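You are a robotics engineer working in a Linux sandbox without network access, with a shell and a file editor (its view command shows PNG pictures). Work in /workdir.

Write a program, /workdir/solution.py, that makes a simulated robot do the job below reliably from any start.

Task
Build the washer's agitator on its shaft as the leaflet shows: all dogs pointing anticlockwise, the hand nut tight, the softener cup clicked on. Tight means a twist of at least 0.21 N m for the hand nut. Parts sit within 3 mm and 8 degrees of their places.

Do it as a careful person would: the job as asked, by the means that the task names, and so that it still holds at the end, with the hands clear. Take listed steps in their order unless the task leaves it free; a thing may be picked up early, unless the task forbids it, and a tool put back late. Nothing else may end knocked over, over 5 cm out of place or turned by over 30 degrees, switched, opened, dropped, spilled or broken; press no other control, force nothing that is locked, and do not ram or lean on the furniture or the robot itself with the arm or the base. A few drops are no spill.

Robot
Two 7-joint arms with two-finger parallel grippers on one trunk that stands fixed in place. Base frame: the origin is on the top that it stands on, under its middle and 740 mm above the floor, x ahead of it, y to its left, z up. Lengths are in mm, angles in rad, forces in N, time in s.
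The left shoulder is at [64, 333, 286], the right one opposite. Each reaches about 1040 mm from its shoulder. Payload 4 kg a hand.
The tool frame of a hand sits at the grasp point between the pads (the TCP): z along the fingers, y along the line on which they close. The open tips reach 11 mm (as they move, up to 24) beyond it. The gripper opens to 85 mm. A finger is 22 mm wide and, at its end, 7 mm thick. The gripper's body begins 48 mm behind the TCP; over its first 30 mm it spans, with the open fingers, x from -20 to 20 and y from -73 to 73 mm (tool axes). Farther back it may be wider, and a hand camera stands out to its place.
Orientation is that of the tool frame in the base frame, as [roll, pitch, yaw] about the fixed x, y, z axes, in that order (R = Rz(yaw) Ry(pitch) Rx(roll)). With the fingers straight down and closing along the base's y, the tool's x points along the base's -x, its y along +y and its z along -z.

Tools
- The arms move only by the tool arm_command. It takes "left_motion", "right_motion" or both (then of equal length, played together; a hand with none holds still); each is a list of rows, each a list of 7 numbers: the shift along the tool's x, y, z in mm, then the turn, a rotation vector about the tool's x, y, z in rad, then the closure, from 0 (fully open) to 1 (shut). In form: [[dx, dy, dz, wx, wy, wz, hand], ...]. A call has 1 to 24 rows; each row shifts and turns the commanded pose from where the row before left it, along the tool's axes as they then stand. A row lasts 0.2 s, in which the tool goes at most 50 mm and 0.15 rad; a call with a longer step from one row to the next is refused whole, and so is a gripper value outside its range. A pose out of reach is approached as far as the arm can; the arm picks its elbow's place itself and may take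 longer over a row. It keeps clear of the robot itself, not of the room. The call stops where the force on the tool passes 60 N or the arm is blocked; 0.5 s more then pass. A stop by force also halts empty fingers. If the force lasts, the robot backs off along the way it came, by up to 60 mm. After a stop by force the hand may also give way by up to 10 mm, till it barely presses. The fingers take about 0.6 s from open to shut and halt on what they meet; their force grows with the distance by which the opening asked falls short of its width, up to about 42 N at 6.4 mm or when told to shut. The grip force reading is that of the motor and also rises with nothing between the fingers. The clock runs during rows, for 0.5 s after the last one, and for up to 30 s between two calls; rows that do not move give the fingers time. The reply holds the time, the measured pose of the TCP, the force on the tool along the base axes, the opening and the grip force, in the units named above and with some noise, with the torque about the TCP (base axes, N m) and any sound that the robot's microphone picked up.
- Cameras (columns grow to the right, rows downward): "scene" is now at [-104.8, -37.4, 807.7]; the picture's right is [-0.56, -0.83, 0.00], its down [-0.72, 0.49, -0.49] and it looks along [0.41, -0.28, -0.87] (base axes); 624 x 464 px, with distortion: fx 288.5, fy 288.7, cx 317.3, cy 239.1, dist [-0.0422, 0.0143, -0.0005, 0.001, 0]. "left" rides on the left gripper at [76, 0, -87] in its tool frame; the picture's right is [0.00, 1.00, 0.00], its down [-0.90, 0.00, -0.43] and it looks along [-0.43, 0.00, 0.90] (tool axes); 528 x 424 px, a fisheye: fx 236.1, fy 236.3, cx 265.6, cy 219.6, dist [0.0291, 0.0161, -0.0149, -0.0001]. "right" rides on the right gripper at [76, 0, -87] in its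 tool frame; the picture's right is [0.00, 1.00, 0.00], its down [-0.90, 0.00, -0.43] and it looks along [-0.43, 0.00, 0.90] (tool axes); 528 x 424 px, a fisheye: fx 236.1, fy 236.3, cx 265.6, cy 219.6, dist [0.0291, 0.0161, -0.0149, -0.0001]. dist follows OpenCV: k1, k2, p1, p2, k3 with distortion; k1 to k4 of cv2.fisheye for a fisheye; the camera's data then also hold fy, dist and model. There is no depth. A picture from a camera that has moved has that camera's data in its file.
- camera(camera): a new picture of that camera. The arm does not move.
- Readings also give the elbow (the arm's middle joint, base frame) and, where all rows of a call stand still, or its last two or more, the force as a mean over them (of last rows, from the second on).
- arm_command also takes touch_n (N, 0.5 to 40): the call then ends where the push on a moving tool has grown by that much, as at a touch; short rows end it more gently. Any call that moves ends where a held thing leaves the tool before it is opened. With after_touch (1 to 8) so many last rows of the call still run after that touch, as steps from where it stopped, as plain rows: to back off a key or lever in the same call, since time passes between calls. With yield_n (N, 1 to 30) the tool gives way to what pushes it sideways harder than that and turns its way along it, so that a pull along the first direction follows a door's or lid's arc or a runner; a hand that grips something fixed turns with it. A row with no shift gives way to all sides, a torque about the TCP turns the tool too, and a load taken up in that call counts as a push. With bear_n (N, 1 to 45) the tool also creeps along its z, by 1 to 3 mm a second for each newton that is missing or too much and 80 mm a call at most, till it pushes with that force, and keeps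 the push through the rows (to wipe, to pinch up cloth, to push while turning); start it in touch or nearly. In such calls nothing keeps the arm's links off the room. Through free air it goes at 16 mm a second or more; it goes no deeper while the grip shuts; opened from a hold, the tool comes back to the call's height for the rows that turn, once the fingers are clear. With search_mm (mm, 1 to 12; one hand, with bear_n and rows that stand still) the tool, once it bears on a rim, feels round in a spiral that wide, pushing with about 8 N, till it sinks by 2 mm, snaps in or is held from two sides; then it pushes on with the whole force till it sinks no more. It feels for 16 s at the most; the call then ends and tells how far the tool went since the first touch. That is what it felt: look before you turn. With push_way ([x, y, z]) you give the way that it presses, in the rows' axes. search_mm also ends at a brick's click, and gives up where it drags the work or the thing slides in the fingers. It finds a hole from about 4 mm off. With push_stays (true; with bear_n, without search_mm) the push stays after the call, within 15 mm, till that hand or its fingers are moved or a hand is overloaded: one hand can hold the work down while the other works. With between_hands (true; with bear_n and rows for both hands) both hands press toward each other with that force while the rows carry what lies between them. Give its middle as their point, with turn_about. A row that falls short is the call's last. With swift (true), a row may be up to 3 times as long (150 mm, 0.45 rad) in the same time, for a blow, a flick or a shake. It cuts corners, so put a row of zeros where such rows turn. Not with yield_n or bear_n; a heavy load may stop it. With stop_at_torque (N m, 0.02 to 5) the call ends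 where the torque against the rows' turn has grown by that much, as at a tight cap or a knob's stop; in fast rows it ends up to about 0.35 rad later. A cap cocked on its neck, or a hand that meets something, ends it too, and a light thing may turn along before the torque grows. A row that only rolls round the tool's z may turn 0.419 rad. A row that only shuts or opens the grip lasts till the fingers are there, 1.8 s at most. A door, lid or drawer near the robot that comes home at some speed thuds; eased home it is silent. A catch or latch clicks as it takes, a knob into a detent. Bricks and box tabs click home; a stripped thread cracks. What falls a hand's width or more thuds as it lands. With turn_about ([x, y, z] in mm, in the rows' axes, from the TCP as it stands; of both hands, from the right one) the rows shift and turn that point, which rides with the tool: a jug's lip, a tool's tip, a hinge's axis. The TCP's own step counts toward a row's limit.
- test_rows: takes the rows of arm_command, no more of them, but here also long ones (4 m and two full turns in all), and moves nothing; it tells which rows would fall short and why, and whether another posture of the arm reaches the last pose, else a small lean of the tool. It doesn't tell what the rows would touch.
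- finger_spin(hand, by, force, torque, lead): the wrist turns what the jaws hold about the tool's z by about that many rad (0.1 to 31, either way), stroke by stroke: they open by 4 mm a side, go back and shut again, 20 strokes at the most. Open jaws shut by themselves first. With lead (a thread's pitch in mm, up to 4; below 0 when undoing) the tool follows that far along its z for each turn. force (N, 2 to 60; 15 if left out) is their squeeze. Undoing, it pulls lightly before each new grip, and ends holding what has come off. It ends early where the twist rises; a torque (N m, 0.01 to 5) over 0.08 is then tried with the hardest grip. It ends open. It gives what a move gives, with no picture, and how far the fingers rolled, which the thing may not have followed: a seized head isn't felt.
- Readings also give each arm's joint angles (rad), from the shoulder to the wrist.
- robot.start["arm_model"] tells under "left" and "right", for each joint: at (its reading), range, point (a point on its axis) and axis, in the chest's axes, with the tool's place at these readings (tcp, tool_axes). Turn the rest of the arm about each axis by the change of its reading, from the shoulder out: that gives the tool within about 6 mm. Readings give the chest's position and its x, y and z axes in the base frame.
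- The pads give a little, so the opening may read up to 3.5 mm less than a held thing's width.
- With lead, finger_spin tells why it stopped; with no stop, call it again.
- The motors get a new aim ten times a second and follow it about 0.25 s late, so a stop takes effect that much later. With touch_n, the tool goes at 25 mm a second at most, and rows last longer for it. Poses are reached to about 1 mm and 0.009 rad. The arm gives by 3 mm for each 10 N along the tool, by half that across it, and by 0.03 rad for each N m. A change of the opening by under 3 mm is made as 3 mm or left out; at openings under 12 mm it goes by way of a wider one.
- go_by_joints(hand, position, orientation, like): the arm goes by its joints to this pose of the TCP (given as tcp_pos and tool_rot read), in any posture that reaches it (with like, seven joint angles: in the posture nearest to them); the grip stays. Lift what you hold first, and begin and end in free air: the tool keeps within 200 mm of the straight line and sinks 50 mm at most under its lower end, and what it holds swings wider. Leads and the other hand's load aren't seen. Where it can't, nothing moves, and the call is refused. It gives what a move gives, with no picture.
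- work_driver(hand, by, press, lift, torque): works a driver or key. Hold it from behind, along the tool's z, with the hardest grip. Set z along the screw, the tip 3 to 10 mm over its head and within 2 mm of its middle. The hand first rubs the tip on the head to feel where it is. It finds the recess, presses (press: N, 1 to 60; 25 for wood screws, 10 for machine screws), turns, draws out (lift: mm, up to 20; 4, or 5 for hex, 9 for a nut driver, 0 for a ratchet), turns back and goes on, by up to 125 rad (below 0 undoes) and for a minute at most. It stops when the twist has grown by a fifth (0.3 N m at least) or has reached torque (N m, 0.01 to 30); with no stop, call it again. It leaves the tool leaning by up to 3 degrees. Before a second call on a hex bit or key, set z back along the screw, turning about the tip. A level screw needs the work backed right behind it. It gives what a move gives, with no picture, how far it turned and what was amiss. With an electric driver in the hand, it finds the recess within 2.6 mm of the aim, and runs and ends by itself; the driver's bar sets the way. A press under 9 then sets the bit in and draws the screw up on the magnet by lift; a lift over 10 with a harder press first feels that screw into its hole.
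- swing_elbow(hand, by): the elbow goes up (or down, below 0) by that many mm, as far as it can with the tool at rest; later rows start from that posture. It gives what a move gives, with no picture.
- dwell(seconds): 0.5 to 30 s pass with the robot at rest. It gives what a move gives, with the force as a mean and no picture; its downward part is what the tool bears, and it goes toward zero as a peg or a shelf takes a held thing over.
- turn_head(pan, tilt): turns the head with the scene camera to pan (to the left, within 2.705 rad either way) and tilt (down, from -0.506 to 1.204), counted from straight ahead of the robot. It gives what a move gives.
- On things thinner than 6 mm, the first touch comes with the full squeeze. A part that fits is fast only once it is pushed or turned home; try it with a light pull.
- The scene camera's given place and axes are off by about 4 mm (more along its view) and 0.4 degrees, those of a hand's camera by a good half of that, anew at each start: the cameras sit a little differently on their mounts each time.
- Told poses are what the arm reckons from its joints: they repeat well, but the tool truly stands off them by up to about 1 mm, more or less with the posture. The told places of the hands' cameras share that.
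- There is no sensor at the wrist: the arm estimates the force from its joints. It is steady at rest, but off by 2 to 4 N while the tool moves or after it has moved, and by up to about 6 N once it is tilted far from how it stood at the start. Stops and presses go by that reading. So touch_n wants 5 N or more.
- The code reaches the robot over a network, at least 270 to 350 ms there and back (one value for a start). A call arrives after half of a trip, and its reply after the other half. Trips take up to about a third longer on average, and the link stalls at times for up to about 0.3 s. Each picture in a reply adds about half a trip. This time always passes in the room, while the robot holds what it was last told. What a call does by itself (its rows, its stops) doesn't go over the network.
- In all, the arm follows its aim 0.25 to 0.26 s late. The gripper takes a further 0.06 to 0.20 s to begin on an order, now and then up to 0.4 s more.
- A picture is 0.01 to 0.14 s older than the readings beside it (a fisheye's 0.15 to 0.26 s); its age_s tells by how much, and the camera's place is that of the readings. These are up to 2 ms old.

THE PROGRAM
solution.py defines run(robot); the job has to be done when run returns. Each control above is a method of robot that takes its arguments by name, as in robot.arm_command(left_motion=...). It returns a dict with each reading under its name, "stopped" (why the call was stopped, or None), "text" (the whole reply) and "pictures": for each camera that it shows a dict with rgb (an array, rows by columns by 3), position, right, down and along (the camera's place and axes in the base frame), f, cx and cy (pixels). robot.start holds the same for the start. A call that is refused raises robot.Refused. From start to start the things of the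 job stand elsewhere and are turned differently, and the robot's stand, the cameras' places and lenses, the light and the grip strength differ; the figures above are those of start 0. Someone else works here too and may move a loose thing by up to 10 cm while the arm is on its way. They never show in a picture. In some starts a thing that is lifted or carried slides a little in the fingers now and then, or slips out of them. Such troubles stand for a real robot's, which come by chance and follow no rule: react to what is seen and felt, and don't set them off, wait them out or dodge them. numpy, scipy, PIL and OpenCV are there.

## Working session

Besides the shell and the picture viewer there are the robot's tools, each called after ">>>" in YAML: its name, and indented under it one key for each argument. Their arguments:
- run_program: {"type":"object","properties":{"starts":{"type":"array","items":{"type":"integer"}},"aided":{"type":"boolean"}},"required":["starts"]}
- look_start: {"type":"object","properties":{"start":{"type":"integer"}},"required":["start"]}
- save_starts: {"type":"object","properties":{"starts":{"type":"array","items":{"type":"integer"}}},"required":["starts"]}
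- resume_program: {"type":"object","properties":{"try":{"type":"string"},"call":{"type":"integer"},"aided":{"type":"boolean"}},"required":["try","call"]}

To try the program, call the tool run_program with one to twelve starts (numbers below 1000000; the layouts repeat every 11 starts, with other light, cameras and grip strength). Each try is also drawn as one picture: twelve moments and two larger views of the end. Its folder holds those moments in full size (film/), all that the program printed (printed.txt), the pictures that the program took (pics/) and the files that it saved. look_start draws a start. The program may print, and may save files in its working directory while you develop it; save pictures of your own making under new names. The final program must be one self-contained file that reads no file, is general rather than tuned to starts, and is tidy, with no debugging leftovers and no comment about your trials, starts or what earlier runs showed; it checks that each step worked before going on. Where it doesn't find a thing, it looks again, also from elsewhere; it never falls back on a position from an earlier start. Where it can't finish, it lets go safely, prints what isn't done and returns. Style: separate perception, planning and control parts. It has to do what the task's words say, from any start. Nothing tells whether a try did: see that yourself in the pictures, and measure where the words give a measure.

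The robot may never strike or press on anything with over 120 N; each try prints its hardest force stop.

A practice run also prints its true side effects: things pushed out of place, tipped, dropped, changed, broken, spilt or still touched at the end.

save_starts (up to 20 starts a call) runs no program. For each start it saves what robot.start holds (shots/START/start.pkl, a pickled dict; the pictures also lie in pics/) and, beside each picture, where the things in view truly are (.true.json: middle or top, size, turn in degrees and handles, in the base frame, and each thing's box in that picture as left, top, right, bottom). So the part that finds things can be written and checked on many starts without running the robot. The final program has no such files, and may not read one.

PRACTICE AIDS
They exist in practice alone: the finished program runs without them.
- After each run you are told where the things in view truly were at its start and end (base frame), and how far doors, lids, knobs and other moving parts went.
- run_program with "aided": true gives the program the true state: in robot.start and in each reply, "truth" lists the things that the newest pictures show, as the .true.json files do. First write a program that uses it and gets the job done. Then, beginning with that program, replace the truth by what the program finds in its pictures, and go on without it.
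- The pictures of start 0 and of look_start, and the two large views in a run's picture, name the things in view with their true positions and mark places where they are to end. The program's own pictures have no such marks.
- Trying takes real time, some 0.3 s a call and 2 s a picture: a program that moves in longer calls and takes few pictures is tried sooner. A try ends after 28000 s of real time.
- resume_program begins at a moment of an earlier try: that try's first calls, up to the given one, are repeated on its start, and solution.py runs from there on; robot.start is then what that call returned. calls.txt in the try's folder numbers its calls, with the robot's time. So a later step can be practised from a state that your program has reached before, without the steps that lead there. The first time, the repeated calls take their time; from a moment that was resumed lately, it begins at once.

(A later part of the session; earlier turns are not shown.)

View /workdir/tmp/a.png

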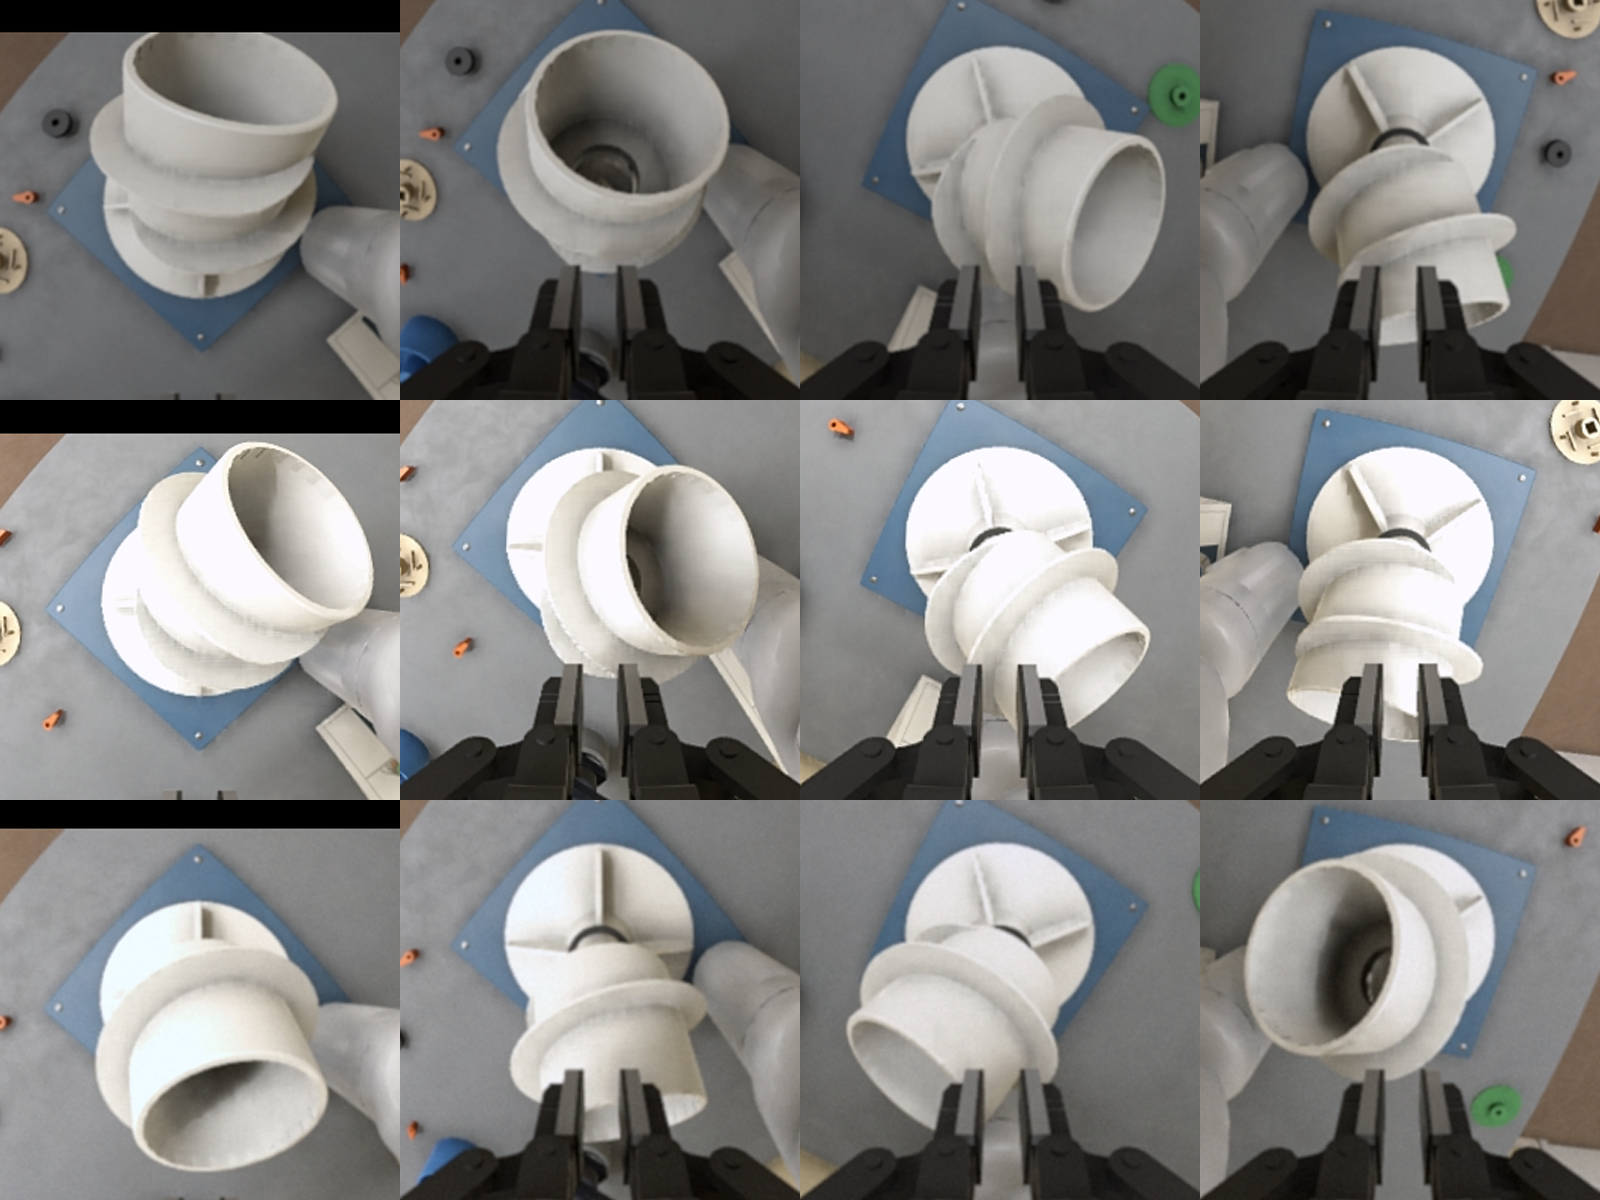

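```bash
cd /workdir; ls; ls src dev; wc -l src/*; ls runs | tail -20
```

```text
dev
pics
runs
shots
solution.py
src
start0
tmp
dev:
__pycache__
build.sh
cam.py
col.py
e1.py
e2.py
e3.py
e4.py
e5.py
ed.py
ex0.py
ex1.py
final.py
fit0.py
kin.py
lib.py
m1.py
m2.py
m3.py
m4.py
m5.py
sheet.py
t1.py
t10.py
t11.py
t12.py
t13.py
t14.py
t15.py
t16.py
t17.py
t18.py
t19.py
t2.py
t20.py
t21.py
t22.py
t23.py
t24.py
t25.py
t26.py
t27.py
t28.py
t29.py
t3.py
t30.py
t31.py
t32.py
t33.py
t34.py
t35.py
t36.py
t37.py
t38.py
t39.py
t4.py
t40.py
t41.py
t5.py
t6.py
t7.py
t8.py
t9.py
x_drop.py
x_hang.py
x_lean.py
x_tip.py
x_upset.py

src:
0_debug.py
1_geometry.py
2_parts.py
3_perception.py
4_planning.py
5_control.py
6_job.py
    28 src/0_debug.py
   153 src/1_geometry.py
   309 src/2_parts.py
   550 src/3_perception.py
   348 src/4_planning.py
   126 src/5_control.py
   583 src/6_job.py
  2097 total
049_start90
049_start91
049_start93
049_start95
049_start96
049_start97
049_start98
049_start99
050_start100
050_start91
050_start97
050_start99
051_start100
051_start91
051_start97
051_start99
052_start100
052_start91
052_start95
052_start97
```

```bash
cd /workdir; cat src/6_job.py
```

```text
# ======================================================================================================
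# The job
# ======================================================================================================

TRIES = 6
NUT_TORQUE = 0.45
PARKING = {"left": tool_down((300, 600, 400), 45 * DEG), "right": tool_down((330, -580, 420), -45 * DEG)}
LOOKOUTS = [tool_down(position, heading * DEG) for position, heading in (
    ((250, -200, 400), 15), ((200, 80, 400), 20), ((210, -540, 400), -20))]
MORE_LOOKOUTS = [tool_down(position, heading * DEG) for position, heading in (
    ((330, -400, 380), -10), ((340, -60, 380), 45), ((230, 130, 380), 90), ((130, -60, 400), 110),
    ((120, -560, 420), -70))]
# Stands over the shaft: a twist of the wrist in degrees and a step back from the shaft.
ALL_SHAFT_STANDS = (-75, 76), (-75, 0), (0, 0), (75, 0), (75, 76)
SHAFT_STANDS = ALL_SHAFT_STANDS[::2]
# Shifts and turns with which a part that has stuck is tried again.
JIGGLES = [(0, 0, 0)] + [(*radius * direction(k * 2.4)[:2], (-1) ** k * radius * 2.5 * DEG)
                         for k, radius in enumerate(0.5 * np.sqrt(np.arange(1, 19)))]


class Impossible(Exception):
    """The job cannot be finished."""


@dataclass(eq=False)
class Load:
    """A part in a hand, with its pose in the tool frame."""
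    arm: Arm
    part: Part
    grip: np.ndarray
    pinch: Pinch
    width: float

    @property
    def pose(self):
        return self.arm.pose @ self.grip

    @property
    def held(self):
        return self.arm.width > 0.5 * self.width

    @property
    def points(self):
        """Points on the hand and throughout the part, in the tool frame."""
        return np.vstack([hand_points(self.arm.width), apply(self.grip, self.part.filling)])

    def tool_for(self, pose):
        return pose @ inverse(self.grip)

    def check_held(self):
        if not self.held:
            raise Setback(f"the {self.part.name} is not in the hand")


class Job:
    def __init__(self, robot):
        self.robot = robot
        self.arms = {side: Arm(robot, side) for side in (BUILDER, HELPER)}
        self.builder = self.arms[BUILDER]
        self.linkages = {side: arm.linkage for side, arm in self.arms.items()}
        self.bench = Bench()
        self.load = None
        self.failed_grasps = []     # a grasp counts as failed from its beginning until it has worked
        self.taken_from = None      # the pose that the latest load had on the table
        self.used_places = []       # where parts have been set down
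        self.begun = False          # whether the part that is due may be on the shaft already
        self.upset = set()          # the kinds of part that may have fallen over
        self.lost_at = []           # where such a part left the fingers

    def obstacles(self, but=None):
        return [Obstacle(block) for block in self.bench.blocks(but)]

    # ---- finding things

    def survey(self):
        """Finds the shaft and the parts, and measures how the builder's camera sits."""
        self.arms[HELPER].travel(PARKING[HELPER])
        arm, views, plate = self.builder, [], None
        arm.set_opening(85)
        for lookout in LOOKOUTS + MORE_LOOKOUTS:
            if plate is None or len(views) < len(LOOKOUTS):
                arm.travel(lookout)
                views.append(arm.look())
                found = find_plate(views[-1]) if plate is None else None
                plate = found[0] if found and found[1] > 0.6 else plate
        if plate is None:
            raise Impossible("the shaft's plate was not found")
        note("plate", plate[:2, 3].round(1))
        if min(apart(plate, upright(*foot, 0)) for foot in ARM_FOOT.values()) < BASE.radius + 40:
            raise Impossible("an arm's foot stands where the vaned base has to go")
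        self.bench.shaft = plate
        close_views = list(self.shaft_views(260, *ALL_SHAFT_STANDS))
        self.leave_shaft()
        error, self.bench.shaft, support = calibrate(views + close_views, plate)
        arm.mount = arm.mount @ error
        note("calibration", error[:3, 3].round(2), self.bench.shaft[:2, 3].round(2), round(yaw_of(self.bench.shaft) / DEG, 2), round(support, 2))
        if support < 0.5:
            raise Impossible("the shaft could not be measured")
        for view in views:
            view.lens = Lens(view.lens.picture, view.tool @ arm.mount)
            self.bench.update(view)
        for lookout in MORE_LOOKOUTS:
            if self.bench.missing:
                self.look_from(lookout)
        note("map", [(t.part.name, t.middle[:2].round().tolist(), round(t.merit, 2)) for t in self.bench.loose])

    def shaft_views(self, height, *stands):
        """Pictures of the shaft from above, one from each stand."""
        arm, shaft = self.builder, self.bench.shaft[:3, 3]
        for twist, back in stands:
            heading = arm.linkage.bearing(shaft) + twist * DEG
            self.go_over_shaft(tool_down(shaft + UP * height - back * direction(heading), heading))
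            yield arm.look()

    def go_over_shaft(self, tool):
        """Brings the builder's empty hand to a pose above the agitator."""
        arm = self.builder
        self.make_way_for(arm)
        arm.rise_to(tool[2, 3])
        if apart(arm.aim, tool) > 130 or np.linalg.norm(turn_between(arm.aim, tool)) > 1.7:
            self.leave_shaft()
            arm.travel(staging_pose(raised(tool, max(TRAVEL_HEIGHTS[0] - tool[2, 3], 0)), arm.linkage))
        arm.go(raised(tool, max(arm.aim[2, 3] - tool[2, 3], 0)))
        arm.go(tool)

    def go_overhead(self, arm, tool):
        """Brings an empty hand high over a pose; gives the pose that it has there."""
        overhead = arm.linkage.overhead(tool)
        if arm is self.builder and apart(tool, self.bench.shaft) < 130:
            self.go_over_shaft(overhead)
        else:
            self.leave_shaft()
            self.make_way_for(arm)
            arm.travel(overhead)
        return overhead

    def leave_shaft(self):
        arm = self.builder
        if self.bench.shaft is not None and apart(arm.aim, self.bench.shaft) < 130:
            arm.rise_to(TRAVEL_HEIGHTS[0])
            arm.go(staging_pose(arm.aim, arm.linkage))

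    def look_from(self, lookout):
        self.make_way_for(self.builder)
        self.leave_shaft()
        self.builder.travel(lookout)
        view = self.builder.look()
        self.bench.update(view)
        note("searched", [(t.part.name, t.middle[:2].round().tolist(), round(t.merit, 2)) for t in self.bench.loose])
        return view

    def search(self, part):
        """The known parts of a kind; while there is none, looks from one place after another."""
        for lookout in LOOKOUTS + MORE_LOOKOUTS:
            if not self.bench.known(part):
                self.look_from(lookout)
        return self.bench.known(part)

    def likely_places(self, part):
        """Where a part may lie: where it was lost, where it seems to stand, then wherever its colour shows."""
        while self.lost_at:
            yield self.lost_at.pop()
        yield from [thing.middle for thing in self.bench.known(part)]
        for lookout in LOOKOUTS + MORE_LOOKOUTS:
            view = self.look_from(lookout)
            yield from [thing.middle for thing in self.bench.known(part)] + self.bench.colour_spots(view, part)

    def track_down(self, part):
        """Examines one likely place after another; gives the part, whichever way up, and the views of it."""
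        examined = []
        for place in self.likely_places(part):
            if all(np.hypot(*(place - other)[:2]) > 20 for other in examined):
                examined.append(place)
                views = list(self.views_round(part, place))
                thing = self.bench.examine(views, part, place)
                note("examined", part.name, place.round().tolist(), len(views), thing and (thing.middle.round(1), thing.pose[2, :3].round(2), round(thing.merit, 2), [round(f[0]) for f in FITS[:1]]))
                if thing and self.grasp_for(thing):
                    return thing, views
        failure = Setback if self.failed_grasps else Impossible
        self.failed_grasps.clear()
        raise failure(f"the {part.name} was not found where it can be taken")

    def views_round(self, part, place):
        """Close pictures from several sides of a place where the part may lie."""
        arm = self.builder
        if self.bench.at_shaft(place):
            yield from self.shaft_views(viewing_height(part), *ALL_SHAFT_STANDS[:4])
            return
        for tool in plan_stands(part, place, self.obstacles(), arm.linkage):
            overhead = self.go_overhead(arm, tool)
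            arm.set_opening(85)
            if arm.move(tool, 12, touch_n=TOUCH):
                yield arm.look()
            arm.go(overhead)

    # ---- taking parts

    def seats(self, part):
        return seat_choices(part, self.bench.shaft, self.bench.free_pins() if part is DOG else ())

    def seat_for(self, part, grip):
        return plan_seat(grip, self.seats(part), self.builder.linkage)

    def grasp_for(self, thing):
        grasps = plan_grasps(thing, self.obstacles(but=thing), self.linkages,
                             lambda grip: self.seat_for(thing.part, grip) is not None)
        return next((grasp for grasp in grasps if not any(grasp.like(failed) for failed in self.failed_grasps)), None)

    def choose_grasp(self, part, things):
        grasps = list(filter(None, map(self.grasp_for, things)))
        if not grasps:
            raise Setback(f"the {part.name} was not found where it can be taken")
        return min(grasps, key=lambda grasp: grasp.cost + 100 * max(0.8 - grasp.thing.merit, 0))

    def last_look(self, grasp, views):
        """The thing as seen from over its grasp, or None if it is not there; views are the builder's close ones."""
        arm, thing = self.arms[grasp.side], grasp.thing
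        if thing.standing:
            arm.set_opening(grasp.opening)
            arm.go(raised(grasp.tool, LOOK_HEIGHT))
        else:
            self.hover(grasp)
        view = arm.look()
        if views and grasp.side == HELPER:
            return self.bench.confirm(view, thing, trusted=False)
        if thing.standing:
            thing.seen_from = 1000
            self.bench.update(view)
            found = [other for other in self.bench.known(thing.part) if other.seen_from < 400]
        else:
            found = [self.bench.examine(views + [view], thing.part, thing.middle)]
            note("close-up", [f and (f.middle.round(1), f.pose[2, :3].round(2), round(f.merit, 2)) for f in found], [(round(e), f.pose[2, :3].round(1).tolist()) for e, f in FITS[:1] + [f for f in FITS if f[1].pose[2, 0] * FITS[0][1].pose[2, 0] < -0.5][:1]])
        near = (other for other in found if other and np.linalg.norm(other.middle - thing.middle) < 14)
        return next(near, None) or self.bench.confirm(view, thing, trusted=True)

    def approach(self, part):
        """Brings a hand over a part; gives the grasp as planned from there."""
        for _ in range(TRIES):
            if part in self.upset:
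                thing, views = self.track_down(part)
                planned = self.grasp_for(thing)
            else:
                planned, views = self.choose_grasp(part, self.search(part)), []
            arm = self.arms[planned.side]
            note("approach", part.name, planned.side, planned.tool[:3, 3].round(1), round(yaw_of(planned.tool) / DEG), round(lean_of(planned.tool) / DEG), planned.pinch.width, round(planned.cost, 1), planned.for_mounting)
            self.failed_grasps.append(planned)
            overhead = self.go_overhead(arm, planned.tool)
            thing = self.last_look(planned, views)
            if thing:
                self.failed_grasps.remove(planned)
            grasp = thing and self.grasp_for(thing)
            if grasp and grasp.side == planned.side:
                if np.linalg.norm(turn_between(planned.tool, grasp.tool)) > 0.3:
                    arm.rise_to(overhead[2, 3])
                    self.go_overhead(arm, grasp.tool)
                return grasp
            note("not there", [(t.part.name, t.middle[:2].round().tolist(), round(t.merit, 2)) for t in self.bench.loose])
            arm.rise_to(overhead[2, 3])
        raise Setback(f"the {part.name} was not where it had been seen")

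    def make_way_for(self, arm):
        for other in self.arms.values():
            if other is not arm and apart(other.aim, PARKING[other.side]) > 10:
                other.rise_to(TRAVEL_HEIGHTS[1])
                other.travel(PARKING[other.side])

    def hover(self, grasp):
        """Comes down till the open fingers are just short of a part; gives that pose."""
        arm = self.arms[grasp.side]
        corners = apply(inverse(grasp.tool) @ grasp.thing.pose, grasp.thing.part.corners)
        above = grasp.tool @ pose_of((0, 0, max(corners[:, 2].min() - finger_reach(grasp.pinch.width), -25) - 12))
        arm.set_opening(grasp.opening)
        arm.go(raised(above, arm.aim[2, 3] - above[2, 3]))
        arm.go(raised(above, min(arm.aim[2, 3] - above[2, 3], LOOK_HEIGHT)))
        arm.move(above, 12, touch_n=TOUCH)
        arm.settle(above, within=0.6)
        return above

    def close_on(self, grasp):
        """Comes down round a part and shuts the fingers on it."""
        arm, tool, name = self.arms[grasp.side], grasp.tool, grasp.thing.part.name
        above = self.hover(grasp)
        touched = not arm.move(arm.aim @ inverse(above) @ tool, 4, touch_n=TOUCH)
        if touched and arm.pose[2, 3] > tool[2, 3] + (2 if grasp.for_mounting else 4):
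            raise Setback(f"the fingers met something on the way to the {name}")
        arm.set_opening(0)
        if not -grasp.pinch.give < arm.width - grasp.pinch.width < 4:
            raise Setback(f"the fingers did not close on the {name}")
        self.load = Load(arm, grasp.thing.part, inverse(arm.pose) @ grasp.thing.pose, grasp.pinch, arm.width)

    def pick(self, grasp):
        """Takes a part up; tells whether it is held so that it can be mounted."""
        thing = grasp.thing
        self.failed_grasps.append(grasp)
        self.close_on(grasp)
        load, arm = self.load, self.load.arm
        if grasp.for_mounting:
            view = arm.look()
            held = fit_on_table(view, thing, 8)
            if not held:
                self.load = None
                raise Setback(f"the {thing.part.name} is not seen between the fingers")
            load.grip = inverse(view.tool) @ held.pose
            note("grip", thing.part.name, load.grip[:3, 3].round(2), round(yaw_of(load.grip) / DEG, 1), round(held.merit, 2), "moved", (held.pose - thing.pose)[:2, 3].round(2))
        self.bench.forget(thing)
        self.failed_grasps.remove(grasp)
        self.taken_from = load.pose
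        arm.go(raised(arm.aim, 20), 10)
        load.check_held()
        return grasp.for_mounting and self.seat_for(thing.part, load.grip) is not None

    def fetch(self, part):
        """Gets the part into the builder's hand, by way of a better place if need be."""
        for _ in range(TRIES):
            if self.pick(self.approach(part)):
                return
            self.set_down()
        raise Setback(f"the {part.name} could not be taken the right way")

    def carry(self, tool):
        """Brings the hand with its load over a pose."""
        load, arm = self.load, self.load.arm
        path = plan_carry(arm.aim, tool, load.points, self.obstacles(), Obstacle(self.bench.table), arm.linkage)
        note("carry", [round(p[2, 3]) for p in path])
        if not arm.follow(path, 22):
            raise Setback(f"the arm was stopped while it carried the {load.part.name}")
        load.check_held()

    def recheck_grip(self):
        """Looks at the load and allows for a slide in the fingers; tells whether there was one."""
        load = self.load
        grip = fit_in_hand(load.arm.look(), load.part, load.grip)
        note("recheck", None if grip is None else ((grip - load.grip)[:3, 3].round(1), (turn_between(load.grip, grip) / DEG).round(1)))
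        if grip is not None:
            load.grip = grip
        return grip is not None

    def set_down(self):
        """Puts the load on a free piece of the table, as near upright as the hand can lean, or else back."""
        load, arm, obstacles = self.load, self.load.arm, self.obstacles()
        places = free_places(Thing(load.part, load.pose), obstacles, Obstacle(self.bench.table),
                             self.builder.linkage, self.used_places)
        tools = (plan_set_down(load.part, load.grip, lean, places, obstacles, arm.linkage)
                 for lean in (righting_lean(load.grip, load.pinch, lean_of(arm.aim))[0], lean_of(arm.aim)))
        tool = next((tool for tool in tools if tool is not None), load.tool_for(self.taken_from))
        if arm.linkage.posture(tool) is None:
            raise Impossible("there is no free place on the table")
        note("set down", tool[:3, 3].round(), [round(x / DEG) for x in righting_lean(load.grip, load.pinch, lean_of(arm.aim))])
        self.used_places.append(Thing(load.part, tool @ load.grip).middle)
        level = tool_down((*tool[:2, 3], TRAVEL_HEIGHTS[1]), yaw_of(tool))
        steep = abs(lean_of(tool)) > SLIGHT_LEAN
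        self.carry(level if steep else tool)
        if steep:
            height = leaning_height(tool, load.points, obstacles, arm.linkage)
            note("lean at", height)
            arm.go(raised(level, height - level[2, 3]), 22)
            arm.travel(raised(tool, height - tool[2, 3]))
        arm.go(raised(tool, 20), 20)
        arm.lower(22, 3)
        load.check_held()
        self.bench.loose.append(Thing(load.part, laid_flat(Thing(load.part, tool @ load.grip)), seen_from=1000))
        self.let_go(load.width + 14)
        arm.rise_to(tool[2, 3] + 60, 15)
        arm.rise_to(level[2, 3])
        arm.travel(level)

    def let_go(self, opening):
        self.load.arm.set_opening(opening)
        self.load = None

    # ---- mounting parts

    def slide_on(self, seat, height):
        """Lowers the load from a height along its guide, shifting it or feeling round wherever it sticks."""
        load, arm, part = self.load, self.builder, self.load.part
        for count, (dx, dy, turn) in enumerate(JIGGLES):
            above = shifted(seat, (dx, dy, height - part.seat)) @ upright(0, 0, 0, turn * (part.symmetry == 4))
            arm.go(load.tool_for(above), 15)
            arm.settle(load.tool_for(above), load.grip[:3, 3])
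            load.check_held()
            lowest = max(part.seat - 2, SHAFT_TOP - 45 - (arm.pose - load.pose)[2, 3])
            free = arm.lower(height - lowest, 4, 12)
            home = (THREAD_START if part is NUT else part.seat) + HEIGHT_TOLERANCE
            note("lowered", part.name, (load.pose - seat)[:3, 3].round(1), round(load.pose[2, 3], 1), free)
            if not free and load.pose[2, 3] > home and count % 6 == 0:
                self.recheck_grip()
            if not free and load.pose[2, 3] > home and part is RETAINER:
                arm.press(TOUCH, 0.6, search_mm=2)
            height = load.pose[2, 3]
            if free or height < max(home, part.guided):
                return
            height += 3
            arm.rise_to(arm.aim[2, 3] + 3)
        raise Setback(f"the {part.name} would not go on")

    def tighten(self, seat):
        """Screws the nut down from where it rests on the thread."""
        arm, height = self.builder, self.load.pose[2, 3]
        self.load = None

        def hold():
            return tool_down((*seat[:2, 3], height + NUT.tips[0] + finger_reach(NUT.width)), yaw_of(arm.aim))

        if arm.pose[2, 3] > hold()[2, 3] + 2:
            arm.set_opening(NUT.opening)
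            arm.go(hold())
            arm.set_opening(0)
        arm.press(5, 0.6)
        for _ in range(TRIES):
            angle, tight = arm.spin(20, NUT_TORQUE)
            note("spin", angle, tight)
            height = max(height - angle / TURN * THREAD_PITCH, NUT.seat)
            arm.go(hold())
            if tight:
                return
        raise Setback("the hand nut did not come tight")

    def click_on(self):
        """Presses the cup home and tries it with a light pull."""
        arm = self.builder
        for force in (22, 35):
            arm.press(force, 1.6)
            if not arm.move(raised(arm.aim, 6), 1, touch_n=TOUCH):
                return
            arm.lower(8)
        raise Setback("the softener cup did not click on")

    def put_on(self, seat, height):
        """Slides the load to its seat, fastens it if it has a fastening, and lets go."""
        part, arm = self.load.part, self.builder
        self.slide_on(seat, height)
        if part is NUT:
            self.tighten(seat)
        else:
            if part is CUP:
                self.click_on()
            self.let_go(part.width + (5 if part is DOG else 10))
        arm.rise_to(max(arm.aim[2, 3] + 45, SHAFT_TOP + 45), 20)

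    def mount_again(self, thing, seat):
        """Takes hold of a part that is on its guide but not as it should be, and brings it to its seat."""
        grasp = plan_regrasp(thing, self.builder.linkage)
        note("take again", thing.part.name, (thing.pose - seat)[:3, 3].round(1), round(wrap(yaw_of(thing.pose) - yaw_of(seat)) / DEG, 1))
        self.go_over_shaft(raised(grasp.tool, max(SHAFT_TOP + 45 - grasp.tool[2, 3], 45)))
        self.close_on(grasp)
        self.recheck_grip()
        self.put_on(seat, thing.pose[2, 3])

    def inspect(self, views, part, seats, others):
        """A part that is upright on the shaft, and its seat.

        One view hardly tells a height, so more are used till it is seen seated. One that fits poorly may be cocked.
        """
        useful, thing, seat = [], None, None
        for view in views:
            fit = fit_on_shaft(useful + [view], part, seats, others)
            note("confirm", part.name, len(useful) + 1, fit and ((fit.pose - (s := nearest_seat(fit, seats)))[:3, 3].round(1), round(wrap(yaw_of(fit.pose) - yaw_of(s)) / DEG, 1), round(fit.merit, 2), round(yaw_of(s) / DEG)))
            if fit:
                useful, thing, seat = useful + [view], fit, nearest_seat(fit, seats)
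                if is_seated(thing, seat):
                    break
        if thing and not is_seated(thing, seat) and thing.merit < 0.75:
            return None, None
        if thing and thing.pose[2, 3] < part.guided:
            thing.pose[:2, 3] = seat[:2, 3]
        return thing, seat

    def find_on_shaft(self, part, seats):
        """Looks for a part on or over one of the seats, first from where the hand is; gives it and the seat."""
        seats = seats if part is DOG else seats[:1]
        views = self.shaft_views(viewing_height(part), *SHAFT_STANDS)
        if len(seats) == 1 and apart(self.builder.aim, self.bench.shaft) < 50:
            views = itertools.chain([self.builder.look()], views)
        return self.inspect(views, part, seats, self.bench.mounted)

    def dogs_in_place(self):
        """Looks at the mounted dogs again; the first that has swung or gone is set right or is due once more."""
        dogs = [thing for thing in self.bench.mounted if thing.part is DOG]
        for dog, views in zip(dogs, itertools.tee(self.shaft_views(viewing_height(DOG), *SHAFT_STANDS), len(dogs))):
            others = [thing for thing in self.bench.mounted if thing is not dog]
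            thing, seat = self.inspect(views, DOG, [dog.pose], others)
            if not (thing and is_seated(thing, seat)):
                self.bench.mounted, self.begun = others, True
                if thing:
                    self.mount_again(thing, seat)
                return False
        return True

    def add(self, part):
        """One try at mounting the part that is due, from wherever it is."""
        thing, seat = self.find_on_shaft(part, self.seats(part)) if self.begun else (None, None)
        if thing is None:
            if self.begun and not self.lost_at:
                self.lost_at = [self.bench.shaft[:3, 3]]
            self.begun = False
            if part is RETAINER and not self.dogs_in_place():
                return
            self.fetch(part)
            seat = self.seat_for(part, self.load.grip)
            self.begun = True
            self.carry(self.load.tool_for(seat))
            self.recheck_grip()
            self.put_on(seat, part.entry + 4)
        elif part in (NUT, CUP) or not is_seated(thing, seat):
            self.mount_again(thing, seat)
        thing, seat = self.find_on_shaft(part, [seat])
        if not (thing and is_seated(thing, seat)):
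            raise Setback(f"the {part.name} is not seen in its seat")
        self.bench.mounted.append(Thing(part, seat))
        self.begun, self.lost_at = False, []

    # ---- the whole

    def put_back(self):
        """Puts the load on the table, unless it is fast on the shaft."""
        load = self.load
        lift = SHAFT_TOP + CARRY_MARGIN - load.pose[2, 3]
        if lift > 0 and apart(load.pose, self.bench.shaft) < 40 and not load.arm.lower(-lift, 4, 12):
            self.let_go(load.part.width + 8)
        else:
            self.set_down()
            self.begun = False

    def recover(self):
        """Gets the hands empty and up after a setback, and looks at what lies under them."""
        if self.load and self.load.held:
            self.put_back()
        if self.load:
            self.begun = apart(self.load.pose, self.bench.shaft) < 60
            self.lost_at = [self.load.pose[:3, 3] * (1, 1, 0)]
            self.load = None
        for arm in self.arms.values():
            if arm.closure == 1:
                arm.set_opening(arm.width + 10)
            if arm.aim[2, 3] < TRAVEL_HEIGHTS[1]:
                arm.rise_to(TRAVEL_HEIGHTS[1] + 20, 20)
                arm.set_opening(85)
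                self.bench.update(arm.look())

    def build(self):
        self.survey()
        tries, shaken = collections.Counter(), False
        while self.bench.due:
            part = self.bench.due[0]
            tries[part] += 1
            if tries[part] > TRIES + 3 * LEAFLET_ORDER.count(part):
                raise Impossible(f"the {part.name} could not be mounted")
            try:
                if shaken:
                    self.recover()
                shaken = False
                self.add(part)
            except Setback as setback:
                print(f"Trying again: {setback}.")
                note("SETBACK", setback)
                self.upset.add(part)
                shaken = True

    def stand_back(self):
        """Leaves the hands empty and clear of the work. A load that has no better place goes straight down."""
        for _ in range(TRIES):
            try:
                self.recover()
                self.leave_shaft()
                self.builder.travel(PARKING[BUILDER])
                return self.make_way_for(self.builder)
            except (Setback, Impossible):
                if self.load and self.load.held:
                    self.load.arm.lower(self.load.pose[2, 3])
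                    self.let_go(self.load.width + 10)


def run(robot):
    job = Job(robot)
    try:
        job.build()
        print("The agitator is built.")
    except (Impossible, Setback) as reason:
        print(f"Stopped: {reason}. Not mounted: {', '.join(part.name for part in job.bench.due)}.")
    finally:
        job.stand_back()
```

```bash
cd /workdir; cat src/4_planning.py
```

```text
# ======================================================================================================
# Planning
# ======================================================================================================

BUILDER, HELPER = "right", "left"       # the one arm mounts every part; the other fetches what it can't reach
TRAVEL_HEIGHTS = (320.0, 260.0, 200.0)  # of an empty hand on its way; the highest that is in reach
CARRY_HEIGHT, CARRY_MARGIN = 35.0, 15.0  # a load's least distance from the table and from things on it
SWING_RADIUS = 245.0                    # the least distance from the arm's foot at which the hand swings round it
LOOK_HEIGHT = 100.0                     # of the hand over its grasp when it takes the last look
STEEPEST_LEANS = -67 * DEG, 30 * DEG    # beyond them the hand's collar or its camera meets the table
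SLIGHT_LEAN = 36 * DEG                  # beyond it the hand leans sideways only, and gets there by the joints
LOWEST_UPPER_ARM = 1.27                 # from upright; any lower, it would meet the agitator
LEAST_CLEARANCE, GOOD_CLEARANCE = 1.2, 8.0
HEIGHT_TOLERANCE, DOG_TOLERANCE = 3.5, 6 * DEG


class Linkage:
    """An arm's joints. Its plain posture has the elbow up, in the upright plane through shoulder and wrist."""

    def __init__(self, start, side):
        model = start["arm_model"][side]
        chest = pose_from_axes(start["chest position"], start["chest axes"])
        self.zero, self.limits = np.array(model["at"]), np.array(model["range"])
        self.points, self.axes = apply(chest, model["point"]), np.array(model["axis"]) @ chest[:3, :3].T
        self.tool = chest @ pose_from_axes(model["tcp"], model["tool_axes"])
        self.foot = self.points[0] * (1, 1, 0)

    def bearing(self, position):
        return math.atan2(position[1] - self.foot[1], position[0] - self.foot[0])

    def forward(self, angles):
        """The tool's pose and how it changes with each joint."""
        chain, points, axes = np.eye(4), [], []
        for point, axis, turn in zip(self.points, self.axes, angles - self.zero):
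            points.append(apply(chain, point))
            axes.append(chain[:3, :3] @ axis)
            chain = chain @ pose_of(point, axis * turn) @ pose_of(-point)
        tool = chain @ self.tool
        return tool, np.hstack([np.cross(axes, tool[:3, 3] - points) / 300, axes]).T

    def posture(self, pose):
        """The joint angles of the plain posture for a tool pose, or None if it is out of reach."""
        sense, bearing = np.sign(self.axes[0, 2]), self.bearing(apply(pose, (0, 0, -WRIST)))
        angles = np.array([sense * bearing, 0.3, 0, 1.6, 0, 1.25, sense * wrap(yaw_of(pose) - bearing)])
        for _ in range(25):
            tool, slopes = self.forward(angles)
            miss = np.r_[(pose[:3, 3] - tool[:3, 3]) / 300, tool[:3, :3] @ turn_between(tool, pose)]
            if np.linalg.norm(miss) < 1e-3:
                inside = (angles > self.limits[:, 0] + 0.06) & (angles < self.limits[:, 1] - 0.06)
                return angles if inside.all() and angles[1] < LOWEST_UPPER_ARM and angles[3] > 0.3 else None
            slopes[:, 2] = 0
            step = slopes.T @ np.linalg.solve(slopes @ slopes.T + 1e-4 * np.eye(6), miss)
            angles = angles + step * min(1.0, 0.4 / np.abs(step).max())
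        return None

    def sweep(self, start, goal):
        """The tool's poses while the joints go evenly from one pose's posture to another's; None if there is none."""
        ends = [self.posture(pose) for pose in (start, goal)]
        if any(end is None for end in ends):
            return None
        return [self.forward(angles)[0] for angles in np.linspace(*ends, 12)]

    def overhead(self, pose):
        """The pose over the given one to which an empty hand travels, or None."""
        poses = (raised(pose, height - pose[2, 3]) for height in TRAVEL_HEIGHTS)
        return next((pose for pose in poses if self.posture(pose) is not None), None)


@functools.lru_cache(maxsize=None)
def hand_points(width):
    """Points on the outside of the fingers, the palm, the camera and the wrist, in the tool frame."""
    blocks = hand_blocks(width) + [Prism(rectangle(40, 100, -24, 24), -125, -68).corners,
                                   cylinder(52, -130, -80, 12).corners, cylinder(50, -WRIST - 50, -130, 8).corners]
    points = [corners[:, None] + share * (corners - corners[:, None]) for corners in blocks for share in (0.25, 0.5)]
    return np.unique(np.vstack([each.reshape(-1, 3) for each in points]).round(1), axis=0)


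class Obstacle:
    """The upright convex column in which a block stands."""

    def __init__(self, corners):
        self.outline = cv2.convexHull(corners[:, :2].astype(np.float32))[:, 0].astype(float)
        self.walls = side_normals(self.outline)[:, :2]
        self.offsets = (self.walls * self.outline).sum(1)
        self.top = corners[:, 2].max()

    def level_gaps(self, points):
        return (points[:, :2] @ self.walls.T - self.offsets).max(1)

    def gaps(self, points):
        return np.maximum(self.level_gaps(points), points[:, 2] - self.top)


def clearance(points, obstacles):
    return min((float(obstacle.gaps(points).min()) for obstacle in obstacles), default=math.inf)


@dataclass(eq=False)
class Grasp:
    thing: Thing
    side: str
    tool: np.ndarray
    pinch: Pinch
    opening: float
    cost: float
    for_mounting: bool      # or else only to set the part down in a better place

    def like(self, other):
        return (self.side == other.side and np.linalg.norm(self.tool[:3, 3] - other.tool[:3, 3]) < 5
                and np.linalg.norm(turn_between(self.tool, other.tool)) < 0.3)


def mounting_holds(thing):
    """(tool pose, pinch, cost) for the ways to hold an upright part so that it can go on the shaft."""
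    part = thing.part
    headings = yaw_of(thing.pose) + np.array([90, 270]) * DEG if part is DOG else np.arange(0, 360, 15) * DEG
    for heading, (rank, tips), across in itertools.product(headings, enumerate(part.tips), {part.rim, -part.rim}):
        tool = tool_down(thing.pose[:3, 3] + UP * tips, heading) @ pose_of((0, across, -finger_reach(part.width)))
        yield tool, part.pinches[0], 4 * rank


def righting_lean(grip, pinch, lean):
    """From a lean, the one that brings a held part nearest to its new underside, and the tilt that is then left."""
    if pinch.underside is None:
        return lean, 0.0
    under = grip[:3, :3] @ pinch.underside
    lean = wrap(math.atan2(under[0], under[2]) + 110 * DEG) - 110 * DEG
    limited = float(np.clip(lean, *STEEPEST_LEANS))
    return limited, abs(lean - limited)


def pinch_headings(thing, pinch):
    """The headings in which the pads close level on a pinch."""
    if pinch.line is None and abs(thing.pose[2, 2]) > math.cos(12 * DEG):
        return np.arange(0, 360, 30) * DEG
    line = np.cross(thing.pose[:3, 2], UP) if pinch.line is None else thing.pose[:3, :3] @ pinch.line
    return math.atan2(line[1], line[0]) + np.array([90, 270] if abs(line[2]) < math.sin(pinch.slant) else []) * DEG


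def rough_pinches(thing):
    """Pinches across a small part in any level direction, at its middle or its top; it may swivel as the pads close."""
    to_part, corners = inverse(thing.pose), np.vstack(thing.blocks()) - thing.middle
    for angle, (rise, cost) in itertools.product(np.arange(0, 180, 15) * DEG, ((0, 60), (corners[:, 2].max() - 2, 75))):
        line = direction(angle)
        extent = corners @ line
        point, width = thing.middle + UP * rise + line * (extent.min() + extent.max()) / 2, round(np.ptp(extent))
        if width < 70:
            yield Pinch(apply(to_part, point), width, to_part[:3, :3] @ line, underside=None, cost=cost,
                        give=0.6 * width)


def moving_holds(thing, pinches):
    """(tool pose, pinch, cost) for the ways to hold a part, however it lies, so as to set it down upright.

    On a low part the finger tips brush the table.
    """
    part, floor = thing.part, thing.bottom - 1.5
    for pinch in pinches:
        point, reach = apply(thing.pose, pinch.point), finger_reach(pinch.width)
        hand = hand_points(pinch.width + 4)
        fingers = hand[hand[:, 2] > -20]
        for heading, lean, slide, across, deepest in itertools.product(
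                pinch_headings(thing, pinch), np.array([0, 10, 20, 30, -20, -35]) * DEG, (0, 4, 8, -4, -8),
                {part.rim, -part.rim}, (9, 5)):
            tool = tool_down(point, heading, lean) @ pose_of((slide, across, deepest - reach))
            depth = deepest - max(floor - apply(tool, fingers)[:, 2].min(), 0) / math.cos(lean)
            tool = tool @ pose_of((0, 0, depth - deepest))
            grip = inverse(tool) @ thing.pose
            behind, inner = apply(inverse(grip), (0, 0, -3000)), apply(inverse(grip), fingers)
            in_the_way = not part.rim and any(solid.crossed(behind, inner)[1].any() for solid in part.shape.solids)
            if depth < 3.5 or in_the_way:
                continue
            last_lean, tilt = righting_lean(grip, pinch, lean)
            last = tool_down((0, 0, 0), 0, last_lean)
            put = Thing(part, last @ grip)
            fall = put.bottom - min(put.bottom, apply(last, hand)[:, 2].min())
            awkwardness = 30 * max(tilt - 0.25, 0) + 10 * abs(lean) + 0.3 * abs(slide) + 1.5 * fall
            yield tool, pinch, pinch.cost + awkwardness - depth


def plan_grasps(thing, obstacles, linkages, mountable):
    """The grasps of a part that are clear and in reach, the best first."""
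    obstacles = [obstacle for obstacle in obstacles
                 if obstacle.level_gaps(thing.middle[None])[0] < 300 and obstacle.top > thing.bottom + 1]
    kinds = [(False, moving_holds(thing, pinches)) for pinches in (thing.part.pinches, rough_pinches(thing))]
    for for_mounting, holds in [(True, mounting_holds(thing))] * thing.standing + kinds:
        grasps, sides = [], (BUILDER,) if for_mounting else (BUILDER, HELPER)
        for tool, pinch, cost in holds:
            direct = for_mounting and mountable(inverse(tool) @ thing.pose)
            openings = min(pinch.width + thing.part.opening - thing.part.width, 85), pinch.width + 7
            for slack, opening in enumerate(openings):
                gap = clearance(apply(tool, hand_points(opening)), obstacles)
                for side in sides if gap > LEAST_CLEARANCE else ():
                    twist = abs(wrap(yaw_of(tool) - linkages[side].bearing(tool[:3, 3])))
                    extra = 2 * slack + twist + 1.5 * max(GOOD_CLEARANCE - gap, 0) + 8 * (side == HELPER)
                    grasps.append(Grasp(thing, side, tool, pinch, opening, cost + extra + 50 * (not direct), direct))
        for grasp in sorted(grasps, key=lambda grasp: grasp.cost):
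            linkage = linkages[grasp.side]
            if linkage.posture(grasp.tool) is not None and linkage.overhead(grasp.tool) is not None:
                yield grasp


def plan_stands(part, place, obstacles, linkage):
    """Three poses of the open hand from which the camera sees a part at a place closely and from different sides."""
    stands = []
    choices = (120, -30), (120, 70), (120, -80), (200, -30), (200, 100), (280, 0), (280, 150), (320, 60)
    for height, back in [choice for choice in choices if choice[0] > part.height + 90]:
        for twist in np.array([0, 70, -70, 35, -35, 105, -105, 140, -140]) * DEG:
            heading = linkage.bearing(place) + twist
            tool = tool_down((*place[:2], height) - back * direction(heading), heading)
            eye = apply(tool, CAMERA_PLACE)
            sight = eye + np.linspace(0, 0.8, 9)[:, None] * (place - eye)
            if (all(np.hypot(*(eye - apply(other, CAMERA_PLACE))[:2]) > 80 for other in stands) and len(stands) < 3
                    and clearance(apply(tool, hand_points(85)), obstacles) > 20 and clearance(sight, obstacles) > 0
                    and linkage.posture(tool) is not None and linkage.overhead(tool) is not None):
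                stands.append(tool)
    return stands


def viewing_height(part):
    """The height at which the hand passes over a part on the shaft, however high that has stuck."""
    return max(SHAFT_TOP, part.entry + part.height) + 45


def seat_choices(part, shaft, pins):
    """The poses that the part may have in the agitator, about the shaft's or a free pin's pose."""
    if part is DOG:
        return [raised(pin, part.seat) for pin in pins]
    count = part.symmetry or 72
    return [shaft @ upright(0, 0, part.seat, k * TURN / count) for k in range(count)]


def plan_seat(grip, seats, linkage):
    """The seat that a part held with the grip reaches with the wrist least twisted, or None."""
    def twist(seat):
        return abs(wrap(yaw_of(seat @ inverse(grip)) - linkage.bearing(seat[:3, 3])))

    seat = min(seats, key=twist)
    return seat if twist(seat) < 135 * DEG else None


def nearest_seat(thing, seats):
    """The seat that a part on the shaft is to go to, turned like the part as far as its symmetry allows."""
    seat = min(seats, key=lambda seat: apart(seat, thing.pose))
    turn = wrap(yaw_of(thing.pose) - yaw_of(seat))
    return seat @ upright(0, 0, 0, turn - (wrap(turn, TURN / thing.part.symmetry) if thing.part.symmetry else 0))


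def is_seated(thing, seat):
    swung = thing.part is DOG and abs(wrap(yaw_of(thing.pose) - yaw_of(seat))) > DOG_TOLERANCE
    return not swung and thing.pose[2, 3] - seat[2, 3] < HEIGHT_TOLERANCE


def plan_regrasp(thing, linkage):
    """The grasp in which to take hold of a part on the shaft."""
    bearing = linkage.bearing(thing.pose[:3, 3])
    tool, pinch, _ = min(mounting_holds(thing), key=lambda hold: hold[2] + abs(wrap(yaw_of(hold[0]) - bearing)))
    return Grasp(thing, BUILDER, tool, pinch, pinch.width + (5 if thing.part is DOG else 10), 0, False)


def staging_pose(tool, linkage):
    """Where to begin the way in to a pose over the shaft: straight out from the shoulder."""
    offset = (tool[:3, 3] - linkage.foot) * (1, 1, 0)
    return shifted(tool, offset * max(SWING_RADIUS / np.linalg.norm(offset) - 1, 0))


def swing(start, goal, linkage, bulge):
    """Tool poses on an arc round the arm's foot; the way to a goal near the foot ends straight inward."""
    end = staging_pose(goal, linkage)
    bearings = [linkage.bearing(pose[:3, 3]) for pose in (start, end)]
    radii = [apart(pose, pose_of(linkage.foot)) for pose in (start, end)]
    twists = [wrap(yaw_of(pose) - bearing) for pose, bearing in zip((start, end), bearings)]
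    sweep = bearings[1] - bearings[0]
    turn = sweep + twists[1] - twists[0]
    tipping = turn_between(upright(0, 0, 0, turn) @ start, end)
    length = math.hypot(sweep * max(radii), radii[1] - radii[0]) + abs(bulge)
    count = math.ceil(max(length / 20, abs(turn) / 0.13, np.linalg.norm(tipping) / 0.1, 1))
    poses = []
    for share in np.linspace(0, 1, count + 1):
        radius = np.interp(share, (0, 1), radii) + bulge * math.sin(math.pi * share)
        pose = upright(0, 0, 0, share * turn) @ start @ pose_of(rotvec=share * tipping)
        pose[:3, 3] = linkage.foot + max(radius, min(*radii, SWING_RADIUS)) * direction(bearings[0] + share * sweep)
        poses.append(pose)
    return poses + steps_between(raised(end, -end[2, 3]), raised(goal, -goal[2, 3]), 20)


def plan_carry(start, goal, points, obstacles, proven_table, linkage):
    """A way from over start to over goal for the points of hand and load: low, and over the table.

    What is too tall to pass over can only be avoided.
    """
    low = [obstacle for obstacle in obstacles if obstacle.top < TRAVEL_HEIGHTS[0]]
    tall = [obstacle for obstacle in obstacles if obstacle not in low]
    ways = []
    for bulge in (0, -120, -60, 60, 120):
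        poses, heights = swing(start, goal, linkage, bulge), []
        for pose in poses:
            placed = apply(pose, points)
            floors = [(obstacle.level_gaps(placed) < CARRY_MARGIN) * (obstacle.top + CARRY_MARGIN) for obstacle in low]
            heights.append((np.maximum(np.max(floors, 0), CARRY_HEIGHT) - placed[:, 2]).max())
        heights = [max(heights[max(i - 1, 0):i + 2]) for i in range(len(poses))]
        poses = [raised(pose, height) for pose, height in zip(poses, heights)]
        places = np.array([pose[:3, 3] for pose in poses])
        hazard = places[:, 2] + 3 * np.maximum(proven_table.level_gaps(places) + 30, 0)
        hazard += [200 * max(10 - clearance(apply(pose, points), tall), 0) for pose in poses]
        ways.append((hazard[1:] @ np.linalg.norm(np.diff(places, axis=0), axis=1), poses))
    ways = [poses for _, poses in sorted(ways, key=lambda way: way[0])]
    return next((poses for poses in ways if all(linkage.posture(pose) is not None for pose in poses[::4])), ways[0])


def free_places(load, obstacles, proven_table, linkage, used):
    """Places to set a load down at, clear of everything and in the arm's reach; the best and unused first."""
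    places, radius = table_grid(0, 20.0).reshape(-1, 3).astype(float), load.part.radius
    gaps = np.min([obstacle.gaps(places) for obstacle in obstacles], 0) - radius
    inside = -proven_table.level_gaps(places) - 0.5 * radius
    reach = np.linalg.norm(places - linkage.foot, axis=1)
    good = (inside > 0) & (gaps > 12) & (reach > 280) & (reach < 640) & (places[:, 0] > 150)
    worth = np.minimum(gaps, 60) + np.minimum(inside, 120) - 0.08 * np.hypot(*(places - load.middle).T[:2])
    worth -= sum(60 * (np.hypot(*(places - place).T[:2]) < 40) for place in used)
    return places[good][np.argsort(-worth[good])]


def plan_set_down(part, grip, lean, places, obstacles, linkage):
    """The tool pose in which a hand that leans so puts a held part on one of the places, or None."""
    level = tool_down((0, 0, 0), 0, lean)
    put = Thing(part, level @ grip)
    level = shifted(level, (*-put.middle[:2], -put.bottom))
    twists = (1.3, -1.3, 1.7, -1.7, 0.9, -0.9, 2, -2) if abs(lean) > SLIGHT_LEAN else (1, 0)
    for place, twist in itertools.product(places, twists):
        tool = upright(*place, linkage.bearing(place) + twist) @ level
        wrist = tool @ pose_of((0, 0, -WRIST))
        if (wrist[0, 3] > 130 and apart(wrist, pose_of(linkage.foot)) > 270
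                and clearance(apply(tool, hand_points(51)), obstacles) > 12
                and all(linkage.posture(raised(tool, height)) is not None for height in (0, TRAVEL_HEIGHTS[1]))):
            return tool
    return None


def leaning_height(tool, points, obstacles, linkage):
    """The least height at which the points of hand and load are clear while the hand leans over as in tool."""
    for height in np.arange(100, TRAVEL_HEIGHTS[1], 40):
        poses = linkage.sweep(tool_down((*tool[:2, 3], height), yaw_of(tool)), raised(tool, height - tool[2, 3]))
        swept = poses and np.vstack([apply(pose, points) for pose in poses])
        if poses and min(swept[:, 2].min(), clearance(swept, obstacles)) > CARRY_HEIGHT:
            return height
    return TRAVEL_HEIGHTS[1]
```

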